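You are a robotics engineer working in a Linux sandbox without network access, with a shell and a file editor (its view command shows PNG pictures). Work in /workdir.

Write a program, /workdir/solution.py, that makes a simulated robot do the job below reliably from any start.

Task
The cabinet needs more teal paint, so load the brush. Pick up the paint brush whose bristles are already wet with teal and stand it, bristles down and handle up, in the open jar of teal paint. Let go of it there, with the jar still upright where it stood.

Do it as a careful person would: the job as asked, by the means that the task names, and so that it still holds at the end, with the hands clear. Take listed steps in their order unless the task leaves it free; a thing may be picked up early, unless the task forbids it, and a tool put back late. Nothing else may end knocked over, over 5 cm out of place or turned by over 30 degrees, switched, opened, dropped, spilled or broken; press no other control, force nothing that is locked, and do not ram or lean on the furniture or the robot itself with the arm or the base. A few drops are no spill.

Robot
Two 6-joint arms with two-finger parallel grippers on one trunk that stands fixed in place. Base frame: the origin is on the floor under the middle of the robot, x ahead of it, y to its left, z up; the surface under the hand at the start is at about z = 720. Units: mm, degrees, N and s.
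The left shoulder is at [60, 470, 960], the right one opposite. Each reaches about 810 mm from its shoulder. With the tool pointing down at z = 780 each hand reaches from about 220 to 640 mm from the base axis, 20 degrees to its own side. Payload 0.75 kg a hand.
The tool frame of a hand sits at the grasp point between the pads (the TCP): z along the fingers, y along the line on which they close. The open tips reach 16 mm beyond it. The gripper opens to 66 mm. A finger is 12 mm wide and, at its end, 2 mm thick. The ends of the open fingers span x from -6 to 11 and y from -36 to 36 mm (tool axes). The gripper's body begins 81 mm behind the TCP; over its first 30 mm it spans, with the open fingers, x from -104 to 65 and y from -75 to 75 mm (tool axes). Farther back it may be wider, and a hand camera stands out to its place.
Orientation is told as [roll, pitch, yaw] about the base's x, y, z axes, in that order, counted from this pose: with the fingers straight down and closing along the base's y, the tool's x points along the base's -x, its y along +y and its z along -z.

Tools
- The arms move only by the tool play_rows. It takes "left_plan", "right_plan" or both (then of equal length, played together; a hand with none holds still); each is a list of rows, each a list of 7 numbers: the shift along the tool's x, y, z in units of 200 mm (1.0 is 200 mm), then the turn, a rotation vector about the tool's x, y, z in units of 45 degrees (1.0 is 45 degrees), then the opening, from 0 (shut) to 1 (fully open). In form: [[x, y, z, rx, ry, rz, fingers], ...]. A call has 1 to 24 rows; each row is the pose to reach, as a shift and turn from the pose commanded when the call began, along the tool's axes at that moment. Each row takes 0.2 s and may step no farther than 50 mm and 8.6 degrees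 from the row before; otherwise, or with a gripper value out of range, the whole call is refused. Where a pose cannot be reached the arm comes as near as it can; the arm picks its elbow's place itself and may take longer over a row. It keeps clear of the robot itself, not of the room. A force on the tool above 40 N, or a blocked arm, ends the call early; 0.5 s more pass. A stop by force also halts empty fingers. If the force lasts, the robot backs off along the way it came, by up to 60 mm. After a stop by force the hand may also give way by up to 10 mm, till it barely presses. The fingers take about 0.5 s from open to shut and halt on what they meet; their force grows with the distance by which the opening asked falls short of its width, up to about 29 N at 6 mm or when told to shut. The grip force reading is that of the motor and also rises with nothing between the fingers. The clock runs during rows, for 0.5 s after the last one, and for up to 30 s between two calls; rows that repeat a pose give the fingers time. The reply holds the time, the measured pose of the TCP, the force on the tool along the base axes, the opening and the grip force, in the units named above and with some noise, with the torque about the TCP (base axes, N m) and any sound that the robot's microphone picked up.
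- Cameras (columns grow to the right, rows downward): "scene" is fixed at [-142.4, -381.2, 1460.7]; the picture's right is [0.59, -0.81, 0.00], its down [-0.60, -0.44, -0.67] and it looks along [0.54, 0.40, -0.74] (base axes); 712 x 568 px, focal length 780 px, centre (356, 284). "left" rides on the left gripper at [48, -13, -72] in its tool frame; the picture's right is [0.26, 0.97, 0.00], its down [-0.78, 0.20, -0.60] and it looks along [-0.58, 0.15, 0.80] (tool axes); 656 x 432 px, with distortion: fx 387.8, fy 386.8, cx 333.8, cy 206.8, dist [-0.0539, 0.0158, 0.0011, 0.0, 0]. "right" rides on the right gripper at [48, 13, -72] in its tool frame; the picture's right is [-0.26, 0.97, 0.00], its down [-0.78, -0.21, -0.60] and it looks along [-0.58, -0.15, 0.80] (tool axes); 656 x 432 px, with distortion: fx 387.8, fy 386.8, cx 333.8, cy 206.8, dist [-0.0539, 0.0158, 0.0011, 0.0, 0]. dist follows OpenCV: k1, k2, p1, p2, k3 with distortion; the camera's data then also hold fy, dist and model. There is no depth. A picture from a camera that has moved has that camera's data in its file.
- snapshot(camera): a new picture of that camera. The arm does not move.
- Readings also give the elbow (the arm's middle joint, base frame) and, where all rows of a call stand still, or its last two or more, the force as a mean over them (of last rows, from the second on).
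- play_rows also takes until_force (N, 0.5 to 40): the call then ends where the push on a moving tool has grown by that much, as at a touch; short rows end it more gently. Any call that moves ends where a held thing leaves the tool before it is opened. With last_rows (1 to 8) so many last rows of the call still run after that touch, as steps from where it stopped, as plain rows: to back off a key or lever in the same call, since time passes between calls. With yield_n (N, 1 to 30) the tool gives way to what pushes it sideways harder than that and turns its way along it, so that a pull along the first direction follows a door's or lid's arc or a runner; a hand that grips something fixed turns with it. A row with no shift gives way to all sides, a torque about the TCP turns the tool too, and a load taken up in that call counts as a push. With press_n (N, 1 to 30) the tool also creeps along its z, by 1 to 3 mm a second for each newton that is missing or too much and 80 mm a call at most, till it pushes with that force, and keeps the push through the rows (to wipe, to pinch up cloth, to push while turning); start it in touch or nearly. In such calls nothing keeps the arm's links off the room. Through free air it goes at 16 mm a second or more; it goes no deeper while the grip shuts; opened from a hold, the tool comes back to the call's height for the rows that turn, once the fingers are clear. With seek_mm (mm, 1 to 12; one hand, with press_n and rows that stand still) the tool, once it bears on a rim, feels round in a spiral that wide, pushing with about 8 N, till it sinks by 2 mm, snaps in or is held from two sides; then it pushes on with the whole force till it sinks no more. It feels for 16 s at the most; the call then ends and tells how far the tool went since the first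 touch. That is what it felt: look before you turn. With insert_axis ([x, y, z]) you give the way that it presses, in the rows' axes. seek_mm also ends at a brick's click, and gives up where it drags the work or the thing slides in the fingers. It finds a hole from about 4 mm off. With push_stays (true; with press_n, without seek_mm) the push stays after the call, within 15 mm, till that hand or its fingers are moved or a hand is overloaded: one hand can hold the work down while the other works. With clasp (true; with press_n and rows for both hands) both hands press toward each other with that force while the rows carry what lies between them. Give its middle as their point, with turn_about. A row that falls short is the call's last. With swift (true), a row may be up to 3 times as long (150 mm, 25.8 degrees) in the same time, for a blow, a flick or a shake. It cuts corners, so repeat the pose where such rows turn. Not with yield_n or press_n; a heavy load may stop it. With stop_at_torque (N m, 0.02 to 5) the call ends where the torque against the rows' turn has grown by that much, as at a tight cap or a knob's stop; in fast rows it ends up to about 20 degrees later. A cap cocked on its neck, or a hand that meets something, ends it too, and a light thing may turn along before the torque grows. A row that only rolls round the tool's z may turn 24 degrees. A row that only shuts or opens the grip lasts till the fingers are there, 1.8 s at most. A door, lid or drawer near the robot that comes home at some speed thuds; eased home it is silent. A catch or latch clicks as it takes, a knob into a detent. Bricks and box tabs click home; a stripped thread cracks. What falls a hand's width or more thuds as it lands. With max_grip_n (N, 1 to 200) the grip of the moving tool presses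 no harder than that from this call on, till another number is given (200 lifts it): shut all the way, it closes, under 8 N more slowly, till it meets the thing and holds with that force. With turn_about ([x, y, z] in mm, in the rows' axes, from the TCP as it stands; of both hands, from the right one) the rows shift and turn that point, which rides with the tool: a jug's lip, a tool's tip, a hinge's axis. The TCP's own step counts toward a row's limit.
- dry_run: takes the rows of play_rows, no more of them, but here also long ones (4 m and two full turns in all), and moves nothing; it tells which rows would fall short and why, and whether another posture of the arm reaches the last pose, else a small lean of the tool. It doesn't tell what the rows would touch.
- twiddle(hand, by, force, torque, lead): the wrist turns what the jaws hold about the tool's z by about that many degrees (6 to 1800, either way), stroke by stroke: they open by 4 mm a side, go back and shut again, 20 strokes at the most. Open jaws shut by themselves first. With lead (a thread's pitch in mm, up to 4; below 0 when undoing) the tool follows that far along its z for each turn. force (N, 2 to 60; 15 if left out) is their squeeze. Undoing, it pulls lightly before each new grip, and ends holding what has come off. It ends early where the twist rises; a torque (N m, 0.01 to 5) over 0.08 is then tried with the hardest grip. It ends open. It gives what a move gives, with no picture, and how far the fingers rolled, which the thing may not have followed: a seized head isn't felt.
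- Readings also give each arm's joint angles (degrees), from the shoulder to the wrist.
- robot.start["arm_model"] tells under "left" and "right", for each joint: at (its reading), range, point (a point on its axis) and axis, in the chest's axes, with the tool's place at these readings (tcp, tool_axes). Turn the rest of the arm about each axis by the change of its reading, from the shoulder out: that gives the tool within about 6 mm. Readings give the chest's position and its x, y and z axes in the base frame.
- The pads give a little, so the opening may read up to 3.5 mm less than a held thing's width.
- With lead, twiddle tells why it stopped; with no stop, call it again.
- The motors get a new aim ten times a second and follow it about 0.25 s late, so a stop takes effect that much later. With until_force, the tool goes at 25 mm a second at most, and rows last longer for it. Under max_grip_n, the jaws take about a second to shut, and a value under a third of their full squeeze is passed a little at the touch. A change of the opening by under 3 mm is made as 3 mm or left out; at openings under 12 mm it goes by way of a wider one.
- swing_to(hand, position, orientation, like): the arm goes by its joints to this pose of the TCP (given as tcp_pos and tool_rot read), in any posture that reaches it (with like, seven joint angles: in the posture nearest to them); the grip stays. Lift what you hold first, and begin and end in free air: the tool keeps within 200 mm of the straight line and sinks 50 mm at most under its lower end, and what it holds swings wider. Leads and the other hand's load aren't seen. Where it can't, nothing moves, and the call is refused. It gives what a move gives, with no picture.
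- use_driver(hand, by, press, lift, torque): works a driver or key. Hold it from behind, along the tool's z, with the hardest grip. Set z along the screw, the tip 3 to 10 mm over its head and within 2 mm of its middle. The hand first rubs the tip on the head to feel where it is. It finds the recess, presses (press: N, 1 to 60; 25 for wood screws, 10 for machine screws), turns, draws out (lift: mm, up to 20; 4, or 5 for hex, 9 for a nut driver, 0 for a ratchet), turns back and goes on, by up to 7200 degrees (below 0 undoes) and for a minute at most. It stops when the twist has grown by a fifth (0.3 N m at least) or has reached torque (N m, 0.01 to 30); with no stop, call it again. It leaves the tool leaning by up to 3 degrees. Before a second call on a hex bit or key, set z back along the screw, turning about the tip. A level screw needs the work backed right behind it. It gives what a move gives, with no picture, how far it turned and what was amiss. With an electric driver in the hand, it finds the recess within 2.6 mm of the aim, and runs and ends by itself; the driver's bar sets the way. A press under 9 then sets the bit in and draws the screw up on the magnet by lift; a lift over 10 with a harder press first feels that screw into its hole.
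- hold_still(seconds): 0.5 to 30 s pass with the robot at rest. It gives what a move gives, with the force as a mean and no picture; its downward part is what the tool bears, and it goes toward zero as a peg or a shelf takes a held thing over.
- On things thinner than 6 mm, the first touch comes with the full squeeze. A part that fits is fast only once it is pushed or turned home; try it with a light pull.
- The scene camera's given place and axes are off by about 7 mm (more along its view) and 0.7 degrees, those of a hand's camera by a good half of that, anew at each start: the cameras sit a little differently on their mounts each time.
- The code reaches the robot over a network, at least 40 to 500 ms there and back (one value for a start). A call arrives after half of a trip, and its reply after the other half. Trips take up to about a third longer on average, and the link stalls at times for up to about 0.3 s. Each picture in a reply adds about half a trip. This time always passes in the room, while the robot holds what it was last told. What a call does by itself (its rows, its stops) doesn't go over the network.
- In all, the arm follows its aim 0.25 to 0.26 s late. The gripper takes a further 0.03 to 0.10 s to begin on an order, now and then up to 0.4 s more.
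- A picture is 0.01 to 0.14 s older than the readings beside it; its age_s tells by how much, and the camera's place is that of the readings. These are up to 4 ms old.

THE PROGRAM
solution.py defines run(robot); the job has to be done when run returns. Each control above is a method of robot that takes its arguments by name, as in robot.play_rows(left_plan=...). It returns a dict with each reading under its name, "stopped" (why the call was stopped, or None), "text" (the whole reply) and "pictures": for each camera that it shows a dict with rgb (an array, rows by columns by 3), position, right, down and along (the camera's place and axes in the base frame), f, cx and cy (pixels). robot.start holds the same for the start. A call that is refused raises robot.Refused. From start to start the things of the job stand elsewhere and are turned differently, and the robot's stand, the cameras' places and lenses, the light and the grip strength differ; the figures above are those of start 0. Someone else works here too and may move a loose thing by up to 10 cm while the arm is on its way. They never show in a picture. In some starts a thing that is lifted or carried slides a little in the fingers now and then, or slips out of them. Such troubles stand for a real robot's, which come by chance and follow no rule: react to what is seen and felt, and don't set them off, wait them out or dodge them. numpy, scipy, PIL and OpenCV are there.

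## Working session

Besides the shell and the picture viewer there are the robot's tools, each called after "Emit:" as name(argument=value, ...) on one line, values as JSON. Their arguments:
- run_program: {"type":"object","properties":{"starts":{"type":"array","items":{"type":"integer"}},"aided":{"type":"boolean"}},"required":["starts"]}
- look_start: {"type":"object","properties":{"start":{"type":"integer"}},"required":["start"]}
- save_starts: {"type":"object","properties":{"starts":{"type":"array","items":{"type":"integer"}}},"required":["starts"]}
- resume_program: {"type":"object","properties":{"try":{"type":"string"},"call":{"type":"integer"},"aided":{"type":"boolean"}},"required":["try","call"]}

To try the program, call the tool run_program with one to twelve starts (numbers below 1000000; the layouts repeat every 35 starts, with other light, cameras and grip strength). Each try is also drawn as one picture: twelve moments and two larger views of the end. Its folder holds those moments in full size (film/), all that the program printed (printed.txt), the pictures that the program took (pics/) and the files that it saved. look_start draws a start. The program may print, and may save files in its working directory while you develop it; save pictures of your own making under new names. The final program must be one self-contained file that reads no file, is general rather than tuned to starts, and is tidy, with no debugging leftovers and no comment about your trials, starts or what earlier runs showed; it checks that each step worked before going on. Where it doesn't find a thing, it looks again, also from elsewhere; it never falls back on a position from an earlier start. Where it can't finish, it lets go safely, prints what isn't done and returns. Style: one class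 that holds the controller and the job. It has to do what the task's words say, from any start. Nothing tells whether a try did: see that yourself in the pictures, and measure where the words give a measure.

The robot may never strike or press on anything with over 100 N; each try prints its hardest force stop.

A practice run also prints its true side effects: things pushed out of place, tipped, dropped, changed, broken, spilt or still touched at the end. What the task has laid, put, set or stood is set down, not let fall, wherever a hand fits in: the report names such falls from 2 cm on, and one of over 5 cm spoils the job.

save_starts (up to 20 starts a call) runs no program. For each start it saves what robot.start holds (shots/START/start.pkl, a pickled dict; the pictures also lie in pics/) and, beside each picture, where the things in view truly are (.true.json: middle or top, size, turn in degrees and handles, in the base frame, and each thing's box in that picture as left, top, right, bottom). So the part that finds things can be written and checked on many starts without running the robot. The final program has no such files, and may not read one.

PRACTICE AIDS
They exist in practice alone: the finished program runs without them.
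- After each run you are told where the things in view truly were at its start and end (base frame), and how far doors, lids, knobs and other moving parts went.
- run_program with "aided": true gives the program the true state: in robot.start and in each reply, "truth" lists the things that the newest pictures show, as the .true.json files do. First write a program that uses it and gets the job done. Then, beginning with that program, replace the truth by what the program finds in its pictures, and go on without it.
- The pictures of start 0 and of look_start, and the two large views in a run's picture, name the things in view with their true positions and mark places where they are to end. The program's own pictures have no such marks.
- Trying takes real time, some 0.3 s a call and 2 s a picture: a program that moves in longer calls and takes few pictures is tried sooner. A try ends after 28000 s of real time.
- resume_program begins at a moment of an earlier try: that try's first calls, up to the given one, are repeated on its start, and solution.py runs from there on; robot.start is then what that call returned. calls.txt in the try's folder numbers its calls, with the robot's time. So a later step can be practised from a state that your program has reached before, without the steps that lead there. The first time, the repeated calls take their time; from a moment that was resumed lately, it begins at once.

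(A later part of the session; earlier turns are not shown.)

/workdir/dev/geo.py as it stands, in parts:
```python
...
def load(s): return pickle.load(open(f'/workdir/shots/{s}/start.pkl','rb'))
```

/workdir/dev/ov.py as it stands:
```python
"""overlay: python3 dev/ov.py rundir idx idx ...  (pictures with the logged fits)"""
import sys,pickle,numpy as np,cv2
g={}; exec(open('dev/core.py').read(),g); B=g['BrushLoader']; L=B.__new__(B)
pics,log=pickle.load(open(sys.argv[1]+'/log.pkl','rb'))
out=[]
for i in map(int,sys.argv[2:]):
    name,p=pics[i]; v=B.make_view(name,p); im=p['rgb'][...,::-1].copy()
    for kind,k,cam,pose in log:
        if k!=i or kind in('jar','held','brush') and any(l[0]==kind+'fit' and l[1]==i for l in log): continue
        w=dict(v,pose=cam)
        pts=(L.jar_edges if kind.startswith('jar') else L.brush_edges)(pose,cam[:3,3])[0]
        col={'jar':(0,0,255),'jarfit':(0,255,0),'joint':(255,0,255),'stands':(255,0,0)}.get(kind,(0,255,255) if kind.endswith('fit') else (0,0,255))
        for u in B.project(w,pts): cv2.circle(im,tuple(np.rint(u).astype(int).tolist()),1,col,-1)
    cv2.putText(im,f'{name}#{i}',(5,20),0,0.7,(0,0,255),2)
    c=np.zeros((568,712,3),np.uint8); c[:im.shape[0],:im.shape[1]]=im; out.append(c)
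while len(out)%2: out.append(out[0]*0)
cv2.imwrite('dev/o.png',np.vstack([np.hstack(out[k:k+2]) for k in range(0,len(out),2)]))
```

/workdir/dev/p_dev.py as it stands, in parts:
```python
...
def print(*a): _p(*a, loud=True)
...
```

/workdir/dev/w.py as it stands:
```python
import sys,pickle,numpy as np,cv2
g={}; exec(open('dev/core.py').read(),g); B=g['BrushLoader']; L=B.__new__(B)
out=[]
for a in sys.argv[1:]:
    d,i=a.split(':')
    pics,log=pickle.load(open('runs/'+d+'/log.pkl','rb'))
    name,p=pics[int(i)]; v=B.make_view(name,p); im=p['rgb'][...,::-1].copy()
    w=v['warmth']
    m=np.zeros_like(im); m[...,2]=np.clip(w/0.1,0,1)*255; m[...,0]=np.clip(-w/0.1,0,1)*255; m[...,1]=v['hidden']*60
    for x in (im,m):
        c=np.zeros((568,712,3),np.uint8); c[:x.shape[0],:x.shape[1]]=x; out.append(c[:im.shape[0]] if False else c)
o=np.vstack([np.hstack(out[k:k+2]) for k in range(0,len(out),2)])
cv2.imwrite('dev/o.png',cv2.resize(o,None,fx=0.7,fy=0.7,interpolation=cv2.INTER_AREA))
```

View /workdir/dev/o.png

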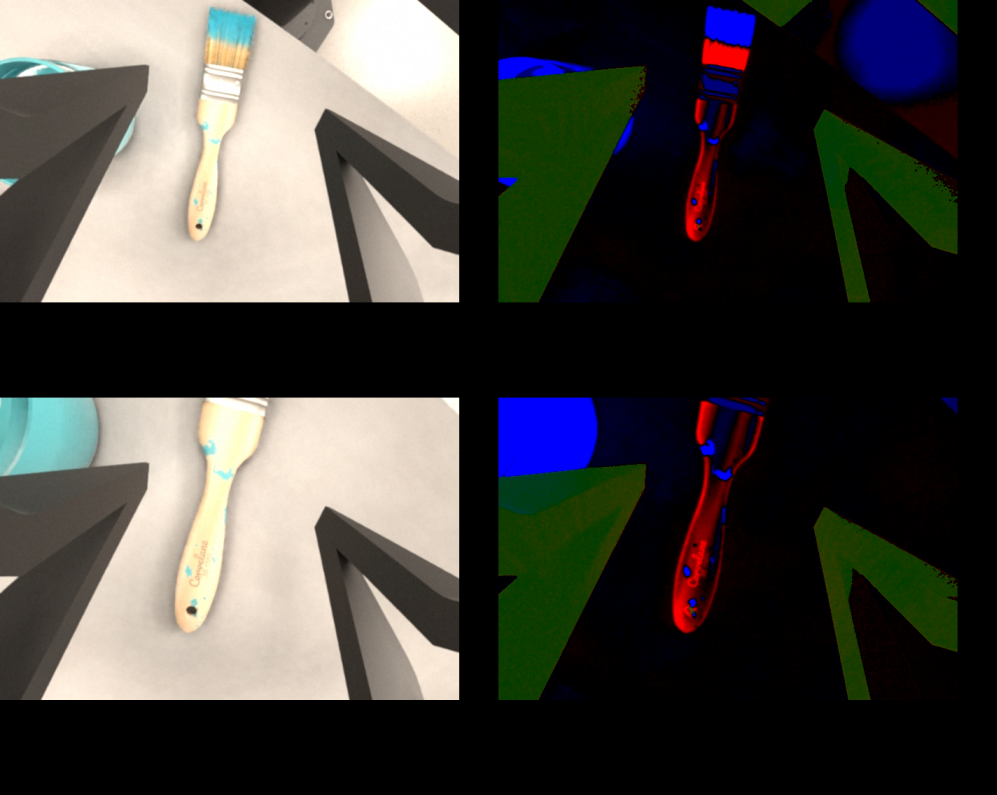

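```bash
cd /workdir && for s in 0 4; do grep -n -A12 'TRUE released' runs/010_start$s/log.txt | cut -c1-190; done;  grep -n -B12 -A3 'watching hand' runs/010_start7/log.txt | cut -c1-190; tail -22 runs/010_start7/log.txt | cut -c1-190
```

```text
133:    TRUE released [291.0, -194.0, 823.0] yaw -67.0 tilt 52 z [729.0, 917.0] tip along -32.1 across 0.1 jar [306.0, -229.0, 764.0]
134-  89.1 mv r n6 to [ 334. -274.  876.] err [-0.5 -0.7  5.5] 0.7d F [-2.5, 0.7, -10.3] op 44.5  
135-    TRUE  [291.0, -194.0, 823.0] yaw -67.0 tilt 52 z [729.0, 917.0] tip along -32.1 across 0.1 jar [306.0, -229.0, 764.0]
136-    jar left#22 0.20 [ 299.7 -292.   686.4]
137-    TRUE  [291.0, -194.0, 823.0] yaw -67.0 tilt 52 z [729.0, 917.0] tip along -32.1 across 0.1 jar [306.0, -229.0, 764.0]
138-    jarrefit scene#23 68.00 [ 303.9 -236.1  724.4]
139-Setback: the brush is not seen standing in the jar.
140-  93.4 mv r n3 to [ 335. -276.  945.] err [-0.1  0.7 -0.5] 0.5d F [1.2, 0.2, -8.3] op 66.1  
141-    TRUE  [291.0, -194.0, 823.0] yaw -67.0 tilt 52 z [729.0, 917.0] tip along -32.1 across 0.1 jar [306.0, -229.0, 764.0]
142-    jar scene#24 0.64 
143-    jarfit scene#24 67.00 [ 305.6 -235.5  721.6]
144-    brush scene#24 0.24 [ 394.7 -104.2  709. ]
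145-  100.3 mv l n21 to [ 310.  423. 1080.] err [-2.  -0.3  7.3] 1.5d F [1.2, -0.7, -9.2] op 66.1  
108:    TRUE released [422.0, -159.0, 822.0] yaw 141.0 tilt 51 z [729.0, 914.0] tip along -33.3 across 0.2 jar [392.0, -135.0, 764.0]
109-  63.8 mv l n6 to [361. -99. 879.] err [-1.5 -1.3  5.2] 0.4d F [6.8, -20.3, -7.9] op 44.4  
110-    TRUE  [422.0, -159.0, 822.0] yaw 141.0 tilt 51 z [729.0, 914.0] tip along -33.3 across 0.2 jar [392.0, -135.0, 764.0]
111-    jar right#17 0.12 [ 447.7 -115.2  711.6]
112-    TRUE  [422.0, -159.0, 822.0] yaw 141.0 tilt 51 z [729.0, 914.0] tip along -33.3 across 0.2 jar [392.0, -135.0, 764.0]
113-    jarrefit scene#18 67.00 [ 395.6 -116.8  728.2]
114-Setback: the brush is not seen standing in the jar.
115-  66.9 mv l n3 to [ 359. -100.  945.] err [-2.3  0.8 -0.3] 0.8d F [0.6, -1.9, -8.1] op 66.0  
116-    TRUE  [422.0, -159.0, 822.0] yaw 141.0 tilt 51 z [729.0, 914.0] tip along -33.3 across 0.2 jar [392.0, -135.0, 764.0]
117-    jar scene#19 0.53 
118-    jarfit scene#19 77.00 [ 396.  -111.1  734.4]
119-    brush scene#19 0.16 [490.3 492.  718. ]
120-  75.7 mv l n24 to [ 310.  423. 1080.] err [-3.3  0.6  0.1] 0.8d F [-10.4, 0.7, -10.2] op 66.0  
181-    held right#37 0.94 
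182-    heldfit right#37 88.00 [424.1 -83.3 924.7]
183-    held scene#38 0.36 [420.3 -84.8 929.4]
184-    heldfit scene#38 75.00 [427.8 -83.5 936.9]
185-157.5 JOINT ['right', 'scene'] agree 157 change [-0.9 -0.3  0.5  0.4  0.4 -0.2]
186-157.5 JOINT ['right', 'scene'] agree 158 change [-0.9 -0.3  0.5  0.4  0.4 -0.2]
187-157.5 STAGE 29.0 miss 1.5 tip-jar [-0.5  1.3 75.5] axis [  7.  -2. 100.]
188-  161.5 mv l n5 to [426. -92. 875.] err [ 1.5 -1.2 -0.4] 0.3d F [-8.0, 19.5, 4.1] op 15.5  
189-    TRUE  [430.0, -99.0, 852.0] yaw 163.0 tilt 86 z [737.0, 966.0] tip along 12.9 across 0.1 jar [410.0, -93.0, 764.0]
190-    jar right#39 0.25 [371.6 -24.9 686.4]
191-    TRUE  [430.0, -100.0, 852.0] yaw 163.0 tilt 86 z [737.0, 966.0] tip along 13.2 across -0.8 jar [410.0, -93.0, 764.0]
192-    jarrefit scene#40 59.00 [414.4 -82.8 740.5]
193:Setback: the watching hand does not see the jar.
194-  165.3 mv l n5 to [427. -93. 985.] err [ 0.7  2.7 -5.7] 0.2d F [1.1, -1.0, -8.4] op 15.5  
195-  172.3 mv r n20 to [ 310. -423. 1080.] err [-1.6 -1.6  6.7] 1.7d F [9.1, 1.0, 1.6] op 66.0  
196-    TRUE  [432.0, -97.0, 962.0] yaw 168.0 tilt 87 z [848.0, 1076.0] tip along 16.4 across 0.7 jar [410.0, -93.0, 764.0]
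    TRUE  [409.0, -120.0, 842.0] yaw 4.0 tilt 89 z [727.0, 958.0] tip along 1.8 across 25.8 jar [411.0, -94.0, 764.0]
    jarrefit scene#56 24.00 [415.2 -83.8 740.5]
    jar scene#56 0.00 None
223.5 JOINT ['right'] agree 63 change [ 0.1  1.1 -0.   0.3  0.5  1.1]
    held right#55 0.95 
    heldfit right#55 56.00 [ 417.1 -112.9  857.8]
223.5 JOINT ['right'] agree 57 change [-2.5  0.1  0.7  1.2  3.   3.7]
223.5 JOINT ['right'] agree 57 change [-2.7 -0.   0.8  1.2  2.9  3.7]
223.5 STAGE 80.0 miss 0.9 tip-jar [ -0.4 -19.1  10.4] axis [  2.  -9. 100.]
    TRUE at rim [409.0, -120.0, 843.0] yaw 4.0 tilt 89 z [727.0, 958.0] tip along 1.8 across 25.8 jar [411.0, -94.0, 764.0]
  227.9 mv l n3 to [ 406. -110.  854.] err [ 1.4 -2.2  9.1] 1.0d F [1.1, 1.3, 7.8] op 16.0  
  229.1 mv l n0 to [ 406. -110.  860.] err [ 1.5 -2.4  3. ] 0.9d F [-3.4, 5.7, 4.1] op 16.0  
    TRUE down [408.0, -122.0, 839.0] yaw 14.0 tilt 89 z [724.0, 955.0] tip along 8.7 across 26.2 jar [412.0, -94.0, 764.0]
    TRUE released [414.0, -83.0, 835.0] yaw -98.0 tilt 105 z [723.0, 947.0] tip along 40.8 across -1.4 jar [411.0, -94.0, 764.0]
  236.3 mv l n6 to [410. -49. 890.] err [ 0.7 -0.7  4.9] 0.9d F [13.2, -13.6, -8.0] op 45.0  
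    TRUE  [411.0, -56.0, 820.0] yaw -89.0 tilt 129 z [727.0, 914.0] tip along 109.7 across -0.7 jar [411.0, -94.0, 764.0]
    jar right#57 0.16 [365.6 -60.9 686.4]
    TRUE  [411.0, -56.0, 820.0] yaw -89.0 tilt 129 z [727.0, 914.0] tip along 109.7 across -0.7 jar [411.0, -94.0, 764.0]
    jarrefit scene#58 61.00 [415.1 -84.2 740.5]
Setback: the brush is not seen standing in the jar.
  241.2 mv l n2 to [410. -49. 945.] err [1.4 1.4 0.6] 0.3d F [-0.1, -0.4, -7.5] op 66.0  
Not done: the brush does not stand in the jar.
```

```bash
cd /workdir && python dev/w.py 010_start0:22 010_start4:17 010_start7:39
```

```text
(no output)
```

View /workdir/dev/o.png

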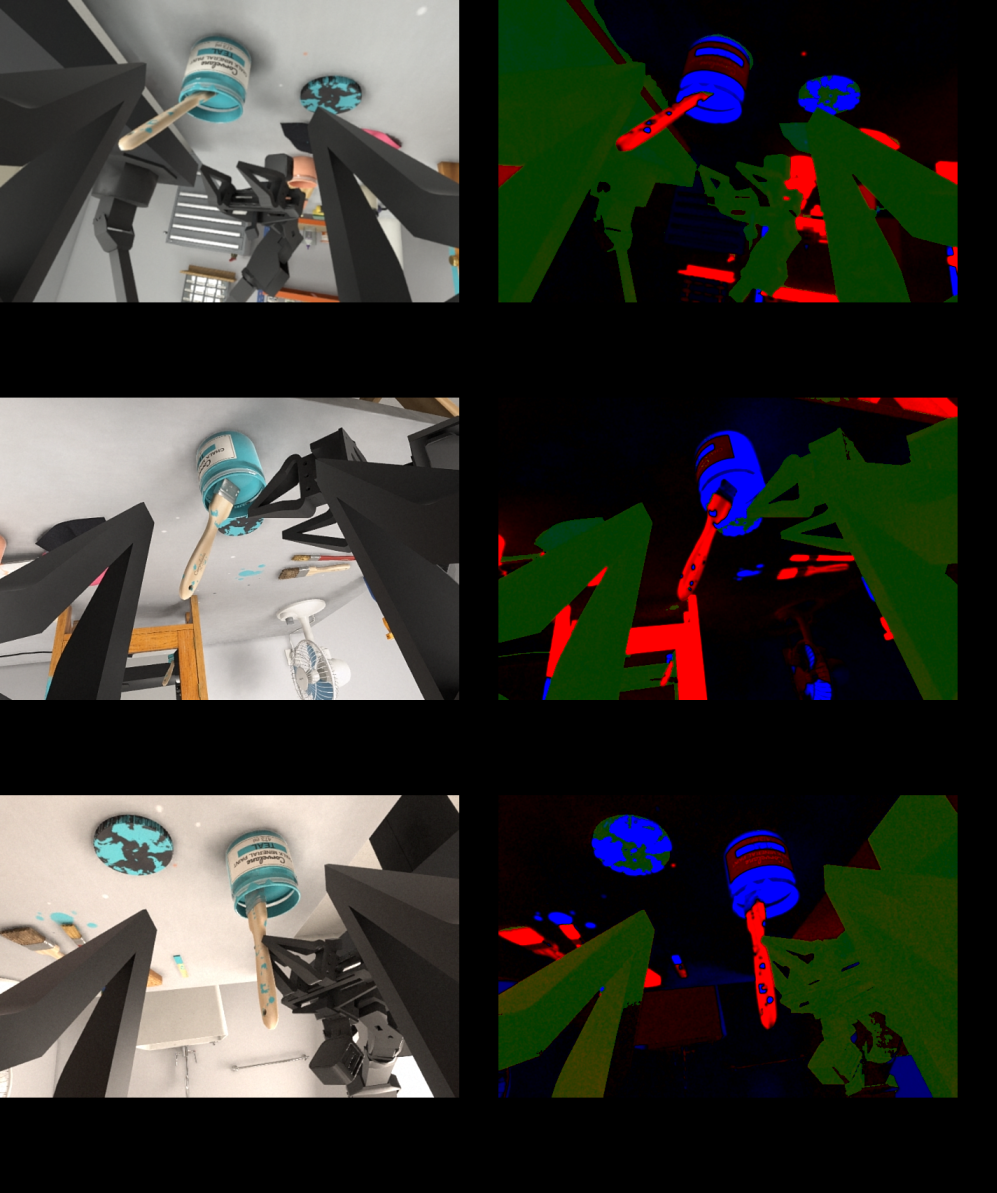

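```bash
cd /workdir && python - <<'E'
import pickle,numpy as np
np.set_printoptions(precision=3,suppress=True)
for s in (0,4):
    pics,log=pickle.load(open(f'runs/010_start{s}/log.pkl','rb'))
    for i,(n,p) in enumerate(pics[:24]):
        if n!='scene': print(s,i,n,np.array(p['position']),np.array(p['along']),p.get('age_s'))
E
grep -v 'TRUE  ' runs/010_start6/log.txt | cut -c1-170 | sed -n 1,100p
```

```text
0 1 right [404.1  -9.6 985.2] [-0.226  0.044 -0.973] 0.022
0 3 right [371.4 -24.3 897.1] [-0.308  0.009 -0.951] 0.031
0 4 right [377.  -25.4 851. ] [-0.303  0.009 -0.953] 0.024
0 6 right [244.5 -27.5 988.6] [ 0.233 -0.018 -0.972] 0.02
0 8 right [212.3 -36.5 877. ] [ 0.65   0.313 -0.692] 0.03
0 9 right [213.9 -35.5 826.5] [ 0.658  0.305 -0.688] 0.023
0 11 left [ 89.6   3.6 986.6] [ 0.697 -0.601 -0.39 ] 0.019
0 12 left [404.4  74.1 989.2] [-0.165 -0.909 -0.382] 0.035
0 14 left [404.2  74.4 988.1] [-0.164 -0.909 -0.383] 0.031
0 16 left [404.1  74.5 987.3] [-0.164 -0.909 -0.384] 0.037
0 18 left [404.2  74.6 986.5] [-0.165 -0.908 -0.385] 0.038
0 20 left [404.3  74.6 986.1] [-0.165 -0.908 -0.385] 0.024
0 22 left [404.5  74.7 984.6] [-0.165 -0.908 -0.386] 0.02
4 1 left [403.2 141.3 992.9] [-0.225  0.06  -0.973] 0.119
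4 3 left [378.4 158.4 891.4] [-0.324  0.202 -0.924] 0.124
4 4 left [383.8 162.1 852.9] [-0.329  0.195 -0.924] 0.131
4 6 right [ 498.7 -421.   985.3] [-0.177  0.909 -0.378] 0.124
4 7 right [ 146.9 -245.5 1042.3] [ 0.797  0.299 -0.525] 0.117
4 9 right [ 146.6 -245.7 1042. ] [ 0.797  0.3   -0.525] 0.121
4 11 right [ 146.2 -245.3 1042. ] [ 0.8    0.293 -0.523] 0.133
4 13 right [ 146.1 -245.4 1041.9] [ 0.8    0.294 -0.523] 0.126
4 15 right [ 146.  -245.6 1041.9] [ 0.8    0.294 -0.522] 0.106
4 17 right [ 145.4 -245.8 1042.3] [ 0.8    0.295 -0.521] 0.116
4 21 right [ 240.1  -86.5 1105.6] [ 0.238 -0.154 -0.959] 0.115
4 22 left [ 237.3   86.9 1105.4] [ 0.242  0.153 -0.958] 0.105
4 23 right [ 169.6  -49.8 1045. ] [ 0.482  0.294 -0.825] 0.108
    jar scene#0 0.81 
    jarfit scene#0 65.00 [ 258.5 -119.1  729.7]
    brush scene#0 0.95 
    brushfit scene#0 101.00 [290.7 218.2 726.4]
0.0 PLAN left station 130 tilt 10 roll -0 side 1 to [291. 218. 985.] jar [ 258.5 -119.1  720. ] neck [290.7 218.2 727. ] yaw 157
  5.0 mv r n15 to [ 310. -423. 1080.] err [-2.1  2.1  4.5] 0.8d F [13.4, 3.7, 6.0] op 65.9  
  7.7 mv l n10 to [273. 226. 907.] err [ 0.2  1.1 -2.7] 0.4d F [0.9, -0.5, 6.1] op 65.9  
    brush left#1 0.95 
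    brushfit left#1 87.00 [286.4 210.  730.9]
    jar scene#2 0.81 
    jarfit scene#2 70.00 [ 257.6 -118.2  728.1]
  10.6 mv l n7 to [287. 210. 813.] err [-1.5 -0.7  1.5] 0.5d F [1.5, -0.7, 5.8] op 65.9  
    brush left#3 0.90 
    brushfit left#3 59.00 [289.1 220.  731. ]
  12.3 mv l n2 to [289. 220. 772.] err [ 1.4  0.4 -0.8] 0.2d F [2.3, -1.8, 7.3] op 65.9  
    brush left#4 0.93 
    brushfit left#4 62.00 [289.8 220.7 731.3]
12.3 GRASP neck [289.8 220.7 731.3] yaw 156.1
  14.1 mv l n1 to [290. 221. 758.] err [-0.4 -0.1 -0.8] 0.4d F [0.6, -1.6, 7.8] op 45.0  
  16.2 mv l n6 to [290. 221. 736.] err [ 2.4 -1.7  1.1] 0.3d F [-4.6, 4.1, 7.6] op 44.8  
  17.1 mv l n0 to [290. 221. 742.] err [ 2.9 -3.4 -4.4] 0.5d F [-6.4, 5.6, 3.6] op 45.0  
18.8 SHUT opening 15.5 want 15.3 grip 22.5 tcp [294.4 216.3 738.1] F [-1.4, 0.8, 5.7]
Setback: the brush slipped out of the fingers.
  24.7 mv l n4 to [290. 218. 945.] err [-2.8  2.6  4.3] 0.3d F [1.8, -1.6, -10.0] op 40.0  
    jar scene#5 0.80 
    jarfit scene#5 66.00 [ 258.8 -119.4  730.3]
    brush scene#5 1.00 
    brushfit scene#5 105.00 [264.1 229.8 723.3]
28.4 PLAN left station 86 tilt -0 roll 0 side 1 to [350. 215. 736.] jar [ 258.8 -119.4  720. ] neck [264.1 229.8 727. ] yaw 160
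  33.5 mv l n12 to [246. 236. 907.] err [-0.3  0.2 -2.1] 0.6d F [0.6, -1.7, 5.8] op 65.9  
    brush left#6 0.95 
    brushfit left#6 84.00 [261.3 218.7 729.6]
    jarrefit scene#7 71.00 [ 257.7 -118.1  728.1]
  36.1 mv l n5 to [302. 203. 811.] err [-0.5 -0.8 -0.3] 0.6d F [1.4, -0.6, 5.9] op 65.9  
    brush left#8 0.70 
    brushfit left#8 48.00 [263.9 226.4 731.5]
  37.6 mv l n2 to [304. 210. 770.] err [ 1.   0.2 -0.2] 0.4d F [1.2, -1.7, 6.3] op 65.9  
    brush left#9 0.77 
    brushfit left#9 45.00 [265.4 227.1 730.8]
37.6 GRASP neck [265.4 227.1 730.8] yaw 158.7
  38.9 mv l n1 to [306. 211. 756.] err [ 1.1 -0.6  0.1] 0.5d F [-7.5, 6.6, 5.3] op 65.9  
  40.8 mv l n6 to [306. 211. 734.] err [ 1.  -0.6  2.8] 0.5d F [-10.6, 12.7, 15.7] op 65.3  
  41.7 mv l n0 to [306. 211. 740.] err [ 1.2 -0.9 -2.5] 0.5d F [-5.7, 7.4, 2.0] op 65.9  
43.4 SHUT opening 36.2 want 36.5 grip 23.6 tcp [307.1 210.2 737.4] F [-0.4, 2.0, 2.0]
Setback: the brush slipped out of the fingers.
  49.5 mv l n8 to [347. 214. 945.] err [-1.9  1.3  5. ] 0.2d F [1.3, -1.8, -9.4] op 40.0  
    jar scene#10 0.81 
    jarfit scene#10 72.00 [ 257.9 -118.4  728.6]
    brush scene#10 0.98 
    brushfit scene#10 102.00 [261.6 234.2 718.5]
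53.1 PLAN left station 86 tilt -0 roll 0 side 1 to [347. 218. 736.] jar [ 257.9 -118.4  720. ] neck [261.6 234.2 727. ] yaw 159
  57.1 mv l n9 to [244. 241. 907.] err [-0.1 -0.9 -0.9] 0.1d F [1.9, 0.2, 6.9] op 65.9  
    brush left#11 0.92 
    brushfit left#11 86.00 [261.3 218.6 729.4]
    jarrefit scene#12 72.00 [ 257.6 -118.2  728.1]
  59.6 mv l n5 to [302. 202. 811.] err [-0.7  1.5 -0.6] 0.4d F [1.7, -1.3, 5.7] op 65.9  
    brush left#13 0.70 
    brushfit left#13 47.00 [263.9 226.6 731.5]
  61.2 mv l n2 to [304. 210. 771.] err [ 0.8  0.2 -0.6] 0.4d F [1.1, -2.2, 6.0] op 65.9  
    brush left#14 0.77 
    brushfit left#14 45.00 [265.4 227.4 730.5]
61.2 GRASP neck [265.4 227.4 730.5] yaw 157.1
  62.6 mv l n1 to [305. 211. 755.] err [ 0.6 -1.1  0.4] 0.4d F [-4.9, 4.5, 6.3] op 65.9  
  64.5 mv l n6 to [305. 211. 733.] err [ 1.1 -1.6  2.8] 0.5d F [-8.4, 7.9, 15.1] op 65.8  
  65.4 mv l n0 to [305. 211. 739.] err [ 2.3 -2.8 -2. ] 0.5d F [-6.7, 6.0, 0.8] op 65.9  
67.1 SHUT opening 37.0 want 36.5 grip 23.1 tcp [308.2 207.4 737.7] F [-3.8, 4.6, 2.3]
  69.0 mv l n6 to [347. 218. 766.] err [ 1.8 -1.7  5.2] 0.4d F [-7.0, 4.6, -0.4] op 37.0  
Moving the brush to where it can be taken by its neck.
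  69.8 mv l n1 to [347. 218. 751.] err [-2.   1.9 -1. ] 0.4d F [1.7, -2.1, 5.0] op 37.0  
  70.7 mv l n1 to [347. 218. 751.] err [ 0.5 -0.1 -0.5] 0.4d F [-9.9, 7.1, 3.8] op 37.0  
  72.6 mv l n6 to [347. 218. 730.] err [ 2.1 -1.2  6.3] 0.3d F [-6.4, 7.3, 22.6] op 37.1  
  73.5 mv l n0 to [347. 218. 736.] err [ 0.7 -0.2  0.8] 0.5d F [-5.7, 5.3, 0.9] op 37.1  
  79.8 mv l n9 to [348. 218. 945.] err [-0.6 -0.7  7. ] 0.8d F [2.1, -1.5, -9.0] op 65.9  
81.2 PLAN left station 130 tilt 10 roll -0 side 1 to [307. 234. 985.] jar [ 257.9 -118.4  720. ] neck [306.6 234.2 727. ] yaw 159
  84.0 mv l n9 to [289. 241. 907.] err [ 0.2  0.8 -2. ] 0.4d F [0.3, -1.9, 4.8] op 65.9  
    brush left#15 0.92 
    brushfit left#15 82.00 [298.8 227.4 731.4]
    jarrefit scene#16 71.00 [ 257.5 -118.2  728. ]
  87.0 mv l n7 to [299. 227. 813.] err [-0.1  0.1 -0.3] 0.3d F [1.6, -0.5, 7.4] op 65.9  
    brush left#17 0.90 
    brushfit left#17 56.00 [301.4 237.  731. ]
  88.6 mv l n2 to [302. 237. 772.] err [-0.7 -0.8  1.3] 0.3d F [0.9, -2.2, 6.8] op 65.9  
    brush left#18 0.93 
    brushfit left#18 63.00 [302.6 238.3 730.9]
88.6 GRASP neck [302.6 238.3 730.9] yaw 157.4
  89.9 mv l n1 to [303. 238. 758.] err [ 0.4  0.  -0.2] 0.5d F [1.2, -2.5, 6.6] op 45.0  
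  91.8 mv l n6 to [303. 238. 736.] err [ 3.  -2.6  1.7] 0.6d F [-3.3, 5.1, 13.0] op 45.1  
  92.7 mv l n0 to [303. 238. 742.] err [ 4.  -4.3 -3.4] 0.4d F [-5.2, 7.2, 2.5] op 45.0  
94.4 SHUT opening 15.7 want 15.3 grip 23.0 tcp [306.9 233.9 738.5] F [-4.9, 6.6, 1.5]
  98.1 mv l n15 to [307. 234. 985.] err [-1.5  0.5  2.8] 0.4d F [2.0, -1.3, -9.5] op 15.7  
    jarrefit scene#19 71.00 [ 257.6 -118.1  728.1]
  103.2 mv l n19 to [ 258. -118.  975.] err [-0.3  0.7 -7.6] 1.0d F [-7.3, 13.2, 1.6] op 15.5  
  107.8 mv r n19 to [ 301. -360.  955.] err [ 4.7 -0.7 -5.1] 1.1d F [2.4, -0.9, 6.8] op 65.9  
    jar right#20 0.53 
    jarfit right#20 62.00 [ 263.9 -107.8  741.3]
  116.1 mv r n33 to [ 112. -241. 1027.] err [ 0.2 -0.4  3.9] 1.5d F [2.8, 1.6, -6.5] op 65.9  
    jar right#21 0.37 [ 228.9 -105.4  711.6]
    jarfit right#21 39.00 [ 231.6 -103.1  715.9]
    jarrefit scene#22 62.00 [ 257.3 -118.5  728.1]
116.1 JOINT ['right', 'right', 'scene'] agree 96 change [-7.  -1.  -3.9  1.5  2.1  2.9]
```

```bash
cd /workdir && sed -n 28,52p runs/010_start4/calls.txt | cut -c1-200; sed -n 84,109p runs/010_start4/log.txt | cut -c1-170
```

```text
28 49.0 s play_rows
29 49.1 s snapshot
30 49.3 s snapshot
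31 52.0 s play_rows
32 52.1 s snapshot
33 52.4 s snapshot
34 54.7 s play_rows
35 55.5 s play_rows
36 55.6 s snapshot
37 55.9 s snapshot
38 56.7 s snapshot
39 58.0 s play_rows
40 58.8 s play_rows
41 58.9 s snapshot
42 60.3 s play_rows
43 61.8 s play_rows
44 61.9 s snapshot
45 63.8 s play_rows
46 65.2 s play_rows
47 65.3 s snapshot
48 65.5 s snapshot
49 66.9 s play_rows
50 68.1 s play_rows
51 69.3 s play_rows
52 69.4 s snapshot
    heldfit right#13 69.00 [ 409.9 -126.8  866.7]
    held scene#14 0.97 
    heldfit scene#14 74.00 [ 414.5 -124.6  863.4]
52.0 JOINT ['right', 'scene'] agree 143 change [-0.6 -0.8 -0.7  0.8 -0.3 -0.1]
52.0 JOINT ['right', 'scene'] agree 143 change [-0.6 -0.8 -0.7  0.8 -0.3 -0.1]
52.0 STAGE 80.0 miss 1.6 tip-jar [10.6 -6.8 14.6] axis [  6.  -4. 100.]
  54.7 mv l n3 to [ 417. -131.  865.] err [1.  1.3 0.9] 0.3d F [-9.6, 20.8, 7.9] op 15.4  
  55.5 mv l n1 to [ 417. -131.  865.] err [ 0.3 -0.  -0.6] 0.4d F [-6.0, 19.0, 7.6] op 15.4  
    TRUE  [417.0, -150.0, 843.0] yaw 143.0 tilt 85 z [729.0, 958.0] tip along 19.7 across 2.3 jar [392.0, -134.0, 764.0]
    jarrefit right#15 51.00 [ 403.7 -142.7  717.5]
    TRUE  [417.0, -150.0, 843.0] yaw 143.0 tilt 85 z [729.0, 958.0] tip along 19.7 across 2.3 jar [392.0, -134.0, 764.0]
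    jarrefit scene#16 57.00 [ 395.4 -116.5  728.2]
55.5 JOINT ['right', 'scene'] agree 142 change [0.4 0.5 0.4 0.1 0.  0.1]
    held right#15 0.90 
    heldfit right#15 67.00 [ 418.5 -128.9  861.2]
    held scene#16 0.98 
    heldfit scene#16 75.00 [ 422.2 -129.9  856. ]
55.5 JOINT ['right', 'scene'] agree 142 change [0.4 0.5 0.4 0.6 0.  0. ]
55.5 JOINT ['right', 'scene'] agree 142 change [0.4 0.5 0.4 0.6 0.  0. ]
55.5 STAGE 80.0 miss 1.1 tip-jar [17.9 -9.1  9.9] axis [  6.  -4. 100.]
    TRUE at rim [417.0, -150.0, 844.0] yaw 143.0 tilt 85 z [729.0, 958.0] tip along 19.7 across 2.3 jar [392.0, -134.0, 764.0]
  58.0 mv l n3 to [ 418. -131.  854.] err [-0.3 -2.8  5.7] 0.4d F [-9.5, 20.6, 9.3] op 15.4  
  58.8 mv l n0 to [ 418. -131.  860.] err [ 0.  -3.1 -0.5] 0.1d F [-4.4, 9.4, 3.9] op 15.4  
    TRUE down [416.0, -154.0, 838.0] yaw 144.0 tilt 84 z [723.0, 952.0] tip along 18.7 across -1.3 jar [392.0, -135.0, 764.0]
    TRUE released [422.0, -159.0, 822.0] yaw 141.0 tilt 51 z [729.0, 914.0] tip along -33.3 across 0.2 jar [392.0, -135.0, 764.0]
  63.8 mv l n6 to [361. -99. 879.] err [-1.5 -1.3  5.2] 0.4d F [6.8, -20.3, -7.9] op 44.4  
```

```bash
cd /workdir && cat > dev/x_rel.py <<'E'
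import numpy as np
def tr(robot,tag):
    rep=robot.snapshot(camera="right")
    T={t['name']:t for t in rep['truth']}
    t,j=T['wet paint brush'],T['teal paint jar']
    print(tag,rep.get('time'),{k:v for k,v in t.items() if k not in('name','box')},j['centre'],rep.get('left_tcp_pos'),rep.get('left_opening'))
def run(robot):
    tr(robot,'start')
    op=robot.start['left_opening'] if 'left_opening' in robot.start else 15.4
    for o in (op+3,op+6,op+9):
        r=robot.play_rows(left_plan=[[0,0,0,0,0,0,o/66]])
        print(r['time'],r['left_tcp_pos'],r['left_opening'],r['left_force'])
        for k in range(3): tr(robot,f'open {o}')
    for k in range(3):
        robot.hold_still(seconds=1); tr(robot,'hold')
E
cp dev/x_rel.py solution.py
```

```text
(no output)
```

Emit:
resume_program(try="runs/010_start4", call=40, aided=true)

```text
start 4: the program ran to its end; ended at 70 s after 19 calls; force stops 0; side effects: none; picture: runs/011_start4/film.png
truly, at the start (base frame, mm): wet paint brush middle [365.0, 156.0, 727.0], turned -57.0 degrees; teal paint jar middle [392.0, -134.0, 764.0], turned -9.0 degrees; teal paint jar lid middle [538.0, -75.0, 727.0], turned -90.0 degrees
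truly, at the end (base frame, mm): wet paint brush middle [422.0, -159.0, 822.0], turned 142.0 degrees; teal paint jar middle [392.0, -135.0, 764.0], turned -8.0 degrees; teal paint jar lid middle [538.0, -75.0, 727.0], turned -90.0 degrees; black rag middle [620.0, -357.0, 734.0], its own corners [[645.0, -351.0, 721.0], [651.0, -296.0, 721.0], [543.0, -324.0, 721.0], [624.0, -455.0, 721.0]], 42% lying open; pink rag middle [705.0, -398.0, 734.0], its own corners [[702.0, -424.0, 721.0], [648.0, -435.0, 721.0], [666.0, -324.0, 721.0], [804.0, -393.0, 721.0]], 42% lying open
truly, parts that move: mirror door turns from 0 (shut) to 120 (open) degrees: 0 at the start, 0 to 0 on the way, 0 at the end
start None {'centre': [416.0, -154.0, 838.0], 'size': [228.0, 43.0, 14.0], 'yaw': 144.0, 'tilt': 84, 'foot_top_z': [723.0, 952.0]} [392.0, -135.0, 764.0] None None
60.3 [417.4, -135.1, 858.7] 18.4 [-3.4, 6.1, 3.1]
open 18.4 None {'centre': [422.0, -159.0, 822.0], 'size': [228.0, 43.0, 14.0], 'yaw': 142.0, 'tilt': 51, 'foot_top_z': [729.0, 914.0]} [392.0, -135.0, 764.0] None None
open 18.4 None {'centre': [422.0, -159.0, 822.0], 'size': [228.0, 43.0, 14.0], 'yaw': 142.0, 'tilt': 51, 'foot_top_z': [729.0, 914.0]} [392.0, -135.0, 764.0] None None
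open 18.4 None {'centre': [422.0, -159.0, 822.0], 'size': [228.0, 43.0, 14.0], 'yaw': 142.0, 'tilt': 51, 'foot_top_z': [729.0, 914.0]} [392.0, -135.0, 764.0] None None
62.1 [417.5, -135.3, 859.0] 21.4 [-4.8, 11.7, 3.8]
open 21.4 None {'centre': [422.0, -159.0, 822.0], 'size': [228.0, 43.0, 14.0], 'yaw': 142.0, 'tilt': 51, 'foot_top_z': [729.0, 914.0]} [392.0, -135.0, 764.0] None None
open 21.4 None {'centre': [422.0, -159.0, 822.0], 'size': [228.0, 43.0, 14.0], 'yaw': 142.0, 'tilt': 51, 'foot_top_z': [729.0, 914.0]} [392.0, -135.0, 764.0] None None
open 21.4 None {'centre': [422.0, -159.0, 822.0], 'size': [228.0, 43.0, 14.0], 'yaw': 142.0, 'tilt': 51, 'foot_top_z': [729.0, 914.0]} [392.0, -135.0, 764.0] None None
63.9 [417.3, -135.7, 859.5] 24.4 [-1.8, 1.4, 2.2]
open 24.4 None {'centre': [422.0, -159.0, 822.0], 'size': [228.0, 43.0, 14.0], 'yaw': 142.0, 'tilt': 51, 'foot_top_z': [729.0, 914.0]} [392.0, -135.0, 764.0] None None
open 24.4 None {'centre': [422.0, -159.0, 822.0], 'size': [228.0, 43.0, 14.0], 'yaw': 142.0, 'tilt': 51, 'foot_top_z': [729.0, 914.0]} [392.0, -135.0, 764.0] None None
open 24.4 None {'centre': [422.0, -159.0, 822.0], 'size': [228.0, 43.0, 14.0], 'yaw': 142.0, 'tilt': 51, 'foot_top_z': [729.0, 914.0]} [392.0, -135.0, 764.0] None None
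hold None {'centre': [422.0, -159.0, 822.0], 'size': [228.0, 43.0, 14.0], 'yaw': 142.0, 'tilt': 51, 'foot_top_z': [729.0, 914.0]} [392.0, -135.0, 764.0] None None
hold None {'centre': [422.0, -159.0, 822.0], 'size': [228.0, 43.0, 14.0], 'yaw': 142.0, 'tilt': 51, 'foot_top_z': [729.0, 914.0]} [392.0, -135.0, 764.0] None None
hold None {'centre': [422.0, -159.0, 822.0], 'size': [228.0, 43.0, 14.0], 'yaw': 142.0, 'tilt': 51, 'foot_top_z': [729.0, 914.0]} [392.0, -135.0, 764.0] None None
```

```bash
cd /workdir && cat > dev/x_rel.py <<'E'
import numpy as np
from scipy.spatial.transform import Rotation as R
def tr(robot,tag):
    rep=robot.snapshot(camera="right")
    T={t['name']:t for t in rep['truth']}
    t,j=T['wet paint brush'],T['teal paint jar']
    print(tag,t['centre'],t['yaw'],t['tilt'],t['foot_top_z'],j['centre'],j['yaw'])
def run(robot):
    s=robot.start
    rot=R.from_euler('xyz',s['left_tool_rot'],degrees=True).as_matrix()@np.diag([-1,1,-1])
    out=np.array([0.81,-0.59,0]); up=np.array([0,0,1.])
    def mv(d,o=0.0,n=2,**k):
        r=robot.play_rows(left_plan=[[*(np.array(d)@rot/200),0,0,0,o/66]]*n,**k)
        print('  ',r['left_tcp_pos'],r['left_opening'],r['left_force'],r['left_grasp_force']); return r
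    PLAN
E
sed 's/^    PLAN$/    for g in (8,3,1):\n        mv(up*0.01,max_grip_n=g,n=4); tr(robot,g)\n    mv(up*0,19); tr(robot,"open")/' dev/x_rel.py > solution.py; tail -5 solution.py
```

```text
        r=robot.play_rows(left_plan=[[*(np.array(d)@rot/200),0,0,0,o/66]]*n,**k)
        print('  ',r['left_tcp_pos'],r['left_opening'],r['left_force'],r['left_grasp_force']); return r
    for g in (8,3,1):
        mv(up*0.01,max_grip_n=g,n=4); tr(robot,g)
    mv(up*0,19); tr(robot,"open")
```

Emit:
resume_program(try="runs/010_start4", call=40, aided=true)

```text
start 4: the program ran to its end; ended at 65 s after 8 calls; force stops 0; side effects: none; picture: runs/012_start4/film.png
truly, at the start (base frame, mm): wet paint brush middle [365.0, 156.0, 727.0], turned -57.0 degrees; teal paint jar middle [392.0, -134.0, 764.0], turned -9.0 degrees; teal paint jar lid middle [538.0, -75.0, 727.0], turned -90.0 degrees
truly, at the end (base frame, mm): wet paint brush middle [422.0, -159.0, 822.0], turned 142.0 degrees; teal paint jar middle [392.0, -135.0, 764.0], turned -8.0 degrees; teal paint jar lid middle [538.0, -75.0, 727.0], turned -90.0 degrees; black rag middle [620.0, -357.0, 734.0], its own corners [[645.0, -351.0, 721.0], [651.0, -296.0, 721.0], [543.0, -324.0, 721.0], [624.0, -455.0, 721.0]], 42% lying open; pink rag middle [705.0, -398.0, 734.0], its own corners [[702.0, -424.0, 721.0], [648.0, -435.0, 721.0], [666.0, -324.0, 721.0], [804.0, -393.0, 721.0]], 42% lying open
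   [418.1, -135.0, 859.5] 15.8 [0.4, -1.2, -0.3] 8.3
8 [416.0, -154.0, 838.0] 143.0 83 [724.0, 952.0] [392.0, -135.0, 764.0] -8.0
   [418.0, -135.1, 859.6] 16.2 [-1.2, 7.2, 1.8] 4.2
3 [416.0, -154.0, 838.0] 143.0 83 [724.0, 952.0] [392.0, -135.0, 764.0] -8.0
   [418.0, -135.2, 859.7] 16.2 [-2.7, 7.2, 2.6] 2.9
1 [416.0, -154.0, 838.0] 143.0 83 [724.0, 952.0] [392.0, -135.0, 764.0] -8.0
   [417.9, -135.3, 859.8] 19.2 [-2.5, 6.1, 3.4] 0.1
open [422.0, -159.0, 822.0] 142.0 51 [729.0, 915.0] [392.0, -135.0, 764.0] -8.0
```

```bash
cd /workdir && cat > dev/x_rel.py <<'E'
import numpy as np
from scipy.spatial.transform import Rotation as R
def tr(robot,tag):
    rep=robot.snapshot(camera="right")
    T={t['name']:t for t in rep['truth']}
    t,j=T['wet paint brush'],T['teal paint jar']
    print(tag,t['centre'],t['yaw'],t['tilt'],t['foot_top_z'],j['centre'],j['yaw'])
def run(robot):
    s=robot.start
    rot=R.from_euler('xyz',s['left_tool_rot'],degrees=True).as_matrix()@np.diag([-1,1,-1])
    out=np.array([0.81,-0.59,0]); up=np.array([0,0,1.]); side=np.cross(up,out)
    def mv(d,o=0.0,n=2,lean=0,**k):
        r=robot.play_rows(left_plan=[[*(np.array(d)@rot/200*f),*(side*lean@rot/45*f),o/66] for f in np.linspace(0,1,n+1)[1:]],**k)
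        print('  ',r['left_tcp_pos'],r['left_tool_rot'],r['left_opening'],r['left_force']); return r
    mv(up*6,lean=-4,n=3); tr(robot,'turned')
    mv(-up*8,n=3); tr(robot,'down')
    mv(up*2,n=3); tr(robot,'eased')
    mv(up*0,19); tr(robot,"open")
    mv(up*0,40); tr(robot,"open")
E
cp dev/x_rel.py solution.py
```

```text
(no output)
```

Emit:
resume_program(try="runs/010_start4", call=40, aided=true)

```text
start 4: the program ran to its end; ended at 65 s after 10 calls; force stops 0; side effects: none; picture: runs/013_start4/film.png
truly, at the start (base frame, mm): wet paint brush middle [365.0, 156.0, 727.0], turned -57.0 degrees; teal paint jar middle [392.0, -134.0, 764.0], turned -9.0 degrees; teal paint jar lid middle [538.0, -75.0, 727.0], turned -90.0 degrees
truly, at the end (base frame, mm): wet paint brush middle [424.0, -163.0, 822.0], turned 143.0 degrees; teal paint jar middle [393.0, -140.0, 764.0], turned -6.0 degrees; teal paint jar lid middle [538.0, -75.0, 727.0], turned -90.0 degrees; black rag middle [620.0, -357.0, 734.0], its own corners [[645.0, -351.0, 721.0], [651.0, -296.0, 721.0], [543.0, -324.0, 721.0], [624.0, -455.0, 721.0]], 42% lying open; pink rag middle [705.0, -398.0, 734.0], its own corners [[702.0, -424.0, 721.0], [648.0, -435.0, 721.0], [666.0, -324.0, 721.0], [804.0, -393.0, 721.0]], 42% lying open
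   [419.1, -137.5, 872.4] [-9.1, -77.9, -23.7] 15.5 [2.5, -2.5, 3.3]
turned [418.0, -158.0, 851.0] 155.0 86 [737.0, 966.0] [393.0, -140.0, 764.0] -6.0
   [418.8, -137.1, 864.5] [-8.5, -77.9, -24.4] 15.4 [-2.4, 7.6, 6.3]
down [417.0, -158.0, 844.0] 154.0 86 [729.0, 958.0] [393.0, -140.0, 764.0] -6.0
   [418.8, -137.0, 864.3] [-8.4, -77.9, -24.5] 15.4 [-1.7, 4.7, 3.8]
eased [417.0, -158.0, 844.0] 154.0 86 [729.0, 958.0] [393.0, -140.0, 764.0] -6.0
   [418.8, -137.2, 864.7] [-8.4, -78.1, -24.6] 19.4 [-1.0, 2.3, 5.0]
open [424.0, -163.0, 822.0] 143.0 51 [729.0, 914.0] [393.0, -140.0, 764.0] -6.0
   [418.7, -137.1, 864.3] [-8.4, -78.0, -24.6] 40.4 [-0.7, 1.1, 2.9]
open [424.0, -163.0, 822.0] 143.0 51 [729.0, 914.0] [393.0, -140.0, 764.0] -6.0
```

```bash
cd /workdir && sed -n '/116.1 JOINT/,/in the left hand/p' runs/010_start6/log.txt | grep -v 'held\|JOINT' | cut -c1-170; grep -n "GRASP\|SHUT\|PLAN\|Setback" runs/010_start0/log.txt | head -8; sed -n 10,22p runs/010_start0/log.txt | cut -c1-150
```

```text
  118.5 mv l n2 to [ 254. -105.  967.] err [-0.3  1.1 -3.9] 0.4d F [11.2, -15.9, -6.7] op 15.5  
  119.5 mv l n1 to [ 254. -105.  967.] err [0.7 0.2 0.6] 0.4d F [2.1, -1.1, -8.9] op 15.5  
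    TRUE  [243.0, -117.0, 946.0] yaw 37.0 tilt 85 z [831.0, 1061.0] tip along -1.9 across -1.0 jar [250.0, -113.0, 764.0]
    jarrefit right#23 38.00 [ 231.5 -103.4  715.9]
    TRUE  [243.0, -117.0, 947.0] yaw 37.0 tilt 85 z [832.0, 1061.0] tip along -1.9 across -1.0 jar [250.0, -113.0, 764.0]
    jarrefit scene#24 67.00 [ 257.5 -118.2  728.1]
119.5 STAGE 0.0 miss 9.7 tip-jar [  2.2  -0.3 126.8] axis [ -4.  -8. 100.]
  121.7 mv l n2 to [ 253. -103.  952.] err [ 0.4 -0.7  7.8] 1.2d F [-11.4, 13.2, 1.8] op 15.5  
  122.6 mv l n1 to [ 253. -103.  952.] err [0.2 0.  0.2] 0.4d F [-0.8, 1.9, 3.9] op 15.5  
    TRUE  [242.0, -115.0, 930.0] yaw 33.0 tilt 85 z [815.0, 1045.0] tip along -2.1 across -2.7 jar [250.0, -113.0, 764.0]
    jar right#25 0.31 [ 228.9 -105.4  711.6]
    jarfit right#25 40.00 [ 233.7 -101.2  710.1]
    TRUE  [242.0, -115.0, 930.0] yaw 34.0 tilt 85 z [815.0, 1044.0] tip along -2.2 across -2.8 jar [250.0, -113.0, 764.0]
    jarrefit scene#26 60.00 [ 257.6 -118.2  728.1]
122.6 STAGE 0.0 miss 2.2 tip-jar [  0.2   0.6 108.4] axis [ -2.  -8. 100.]
  125.3 mv l n3 to [ 251. -102.  918.] err [ 0.4  0.5 -1.5] 0.5d F [1.8, -1.2, 4.0] op 15.5  
    TRUE  [239.0, -114.0, 895.0] yaw 25.0 tilt 85 z [780.0, 1010.0] tip along 0.5 across -3.7 jar [250.0, -113.0, 764.0]
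    jarrefit right#27 41.00 [ 232.6 -101.7  710. ]
    TRUE  [239.0, -114.0, 895.0] yaw 25.0 tilt 85 z [780.0, 1010.0] tip along 0.5 across -3.7 jar [250.0, -113.0, 764.0]
    jarrefit scene#28 56.00 [ 257.3 -118.1  728.1]
125.3 STAGE 29.0 miss 3.9 tip-jar [-3.5  1.4 73.1] axis [ -3.  -7. 100.]
  128.2 mv l n5 to [ 248. -114.  860.] err [-0.  -1.1  0.9] 0.3d F [-8.1, 13.0, 6.6] op 15.8  
    TRUE  [235.0, -127.0, 840.0] yaw 17.0 tilt 85 z [724.0, 955.0] tip along 8.5 across 9.0 jar [250.0, -113.0, 764.0]
    jarrefit right#29 36.00 [ 233.1 -101.1  710. ]
    TRUE  [235.0, -128.0, 841.0] yaw 16.0 tilt 85 z [725.0, 956.0] tip along 8.6 across 10.3 jar [250.0, -113.0, 764.0]
    jarrefit scene#30 46.00 [ 257.5 -118.2  728.1]
128.2 STAGE 80.0 miss 4.1 tip-jar [-10.1 -10.7  18.8] axis [ -3.  -6. 100.]
  130.7 mv l n3 to [ 247. -122.  853.] err [-0.4 -1.7  6.9] 0.5d F [-7.8, 13.3, 10.0] op 15.7  
  131.8 mv l n2 to [ 247. -122.  853.] err [-0.1 -1.8  6.7] 0.7d F [1.9, -4.9, 10.8] op 15.7  
  132.9 mv l n2 to [ 247. -122.  853.] err [ 0.8 -1.5  6.7] 0.8d F [-3.0, -0.6, 14.3] op 15.7  
  134.0 mv l n2 to [ 247. -122.  853.] err [ 1.  -1.4  6.6] 0.8d F [1.5, -2.9, 17.6] op 15.7  
Setback: something is in the left hand's way.
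6:0.0 PLAN right station 137 tilt 20 roll 0 side 0 to [337. -33. 985.] jar [ 304.7 -235.9  720. ] neck [342.7 -29.9 727. ] yaw -150
23:Setback: the brush is not under the hand.
30:24.9 PLAN right station 130 tilt 10 roll -0 side 1 to [275. -18. 985.] jar [ 304.7 -236.   720. ] neck [274.8 -18.2 727. ] yaw -142
46:41.0 GRASP neck [269.7 -12.9 723.3] yaw -143.2
51:48.0 SHUT opening 15.6 want 15.3 grip 28.8 tcp [270.4  -8.  739.7] F [-3.5, -11.5, 2.1]
139:Setback: the brush is not seen standing in the jar.
220:Setback: the wet brush was not found.
299:Setback: the wet brush was not found.
    brush right#1 0.99 
    brushfit right#1 90.00 [353.5 -19.2 725.5]
    TRUE  [369.0, -6.0, 727.0] yaw 30.0 tilt 0 z [719.0, 734.0] jar [306.0, -229.0, 764.0]
    jar scene#2 0.83 
    jarfit scene#2 69.00 [ 304.  -236.2  724.4]
  17.7 mv r n4 to [348. -22. 812.] err [-0.4 -0.2  1.3] 0.2d F [1.9, 1.9, 5.3] op 66.1  
    TRUE  [369.0, -6.0, 727.0] yaw 30.0 tilt 0 z [719.0, 734.0] jar [306.0, -229.0, 764.0]
    brush right#3 0.40 [350.5 -19.2 717.5]
    brushfit right#3 64.00 [357.3 -21.1 727. ]
  19.1 mv r n2 to [351. -24. 767.] err [-1.7 -1.9 -1. ] 0.9d F [-6.3, -8.9, 5.1] op 66.1  
  19.9 mv r n1 to [351. -24. 767.] err [ 1.3 -0.6 -0.6] 0.4d F [-2.5, -3.6, 3.8] op 66.1  
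    TRUE  [286.0, -2.0, 727.0] yaw 38.0 tilt 0 z [719.0, 734.0] jar [306.0, -229.0, 764.0]
    brush right#4 0.05 [336.3  -6.1 735. ]
```

```bash
cd /workdir && python dev/ov.py runs/010_start6 20 21 25 26 && python -c "
import cv2; im=cv2.imread('dev/o.png'); print(im.shape)"
```

```text
(1136, 1424, 3)
```

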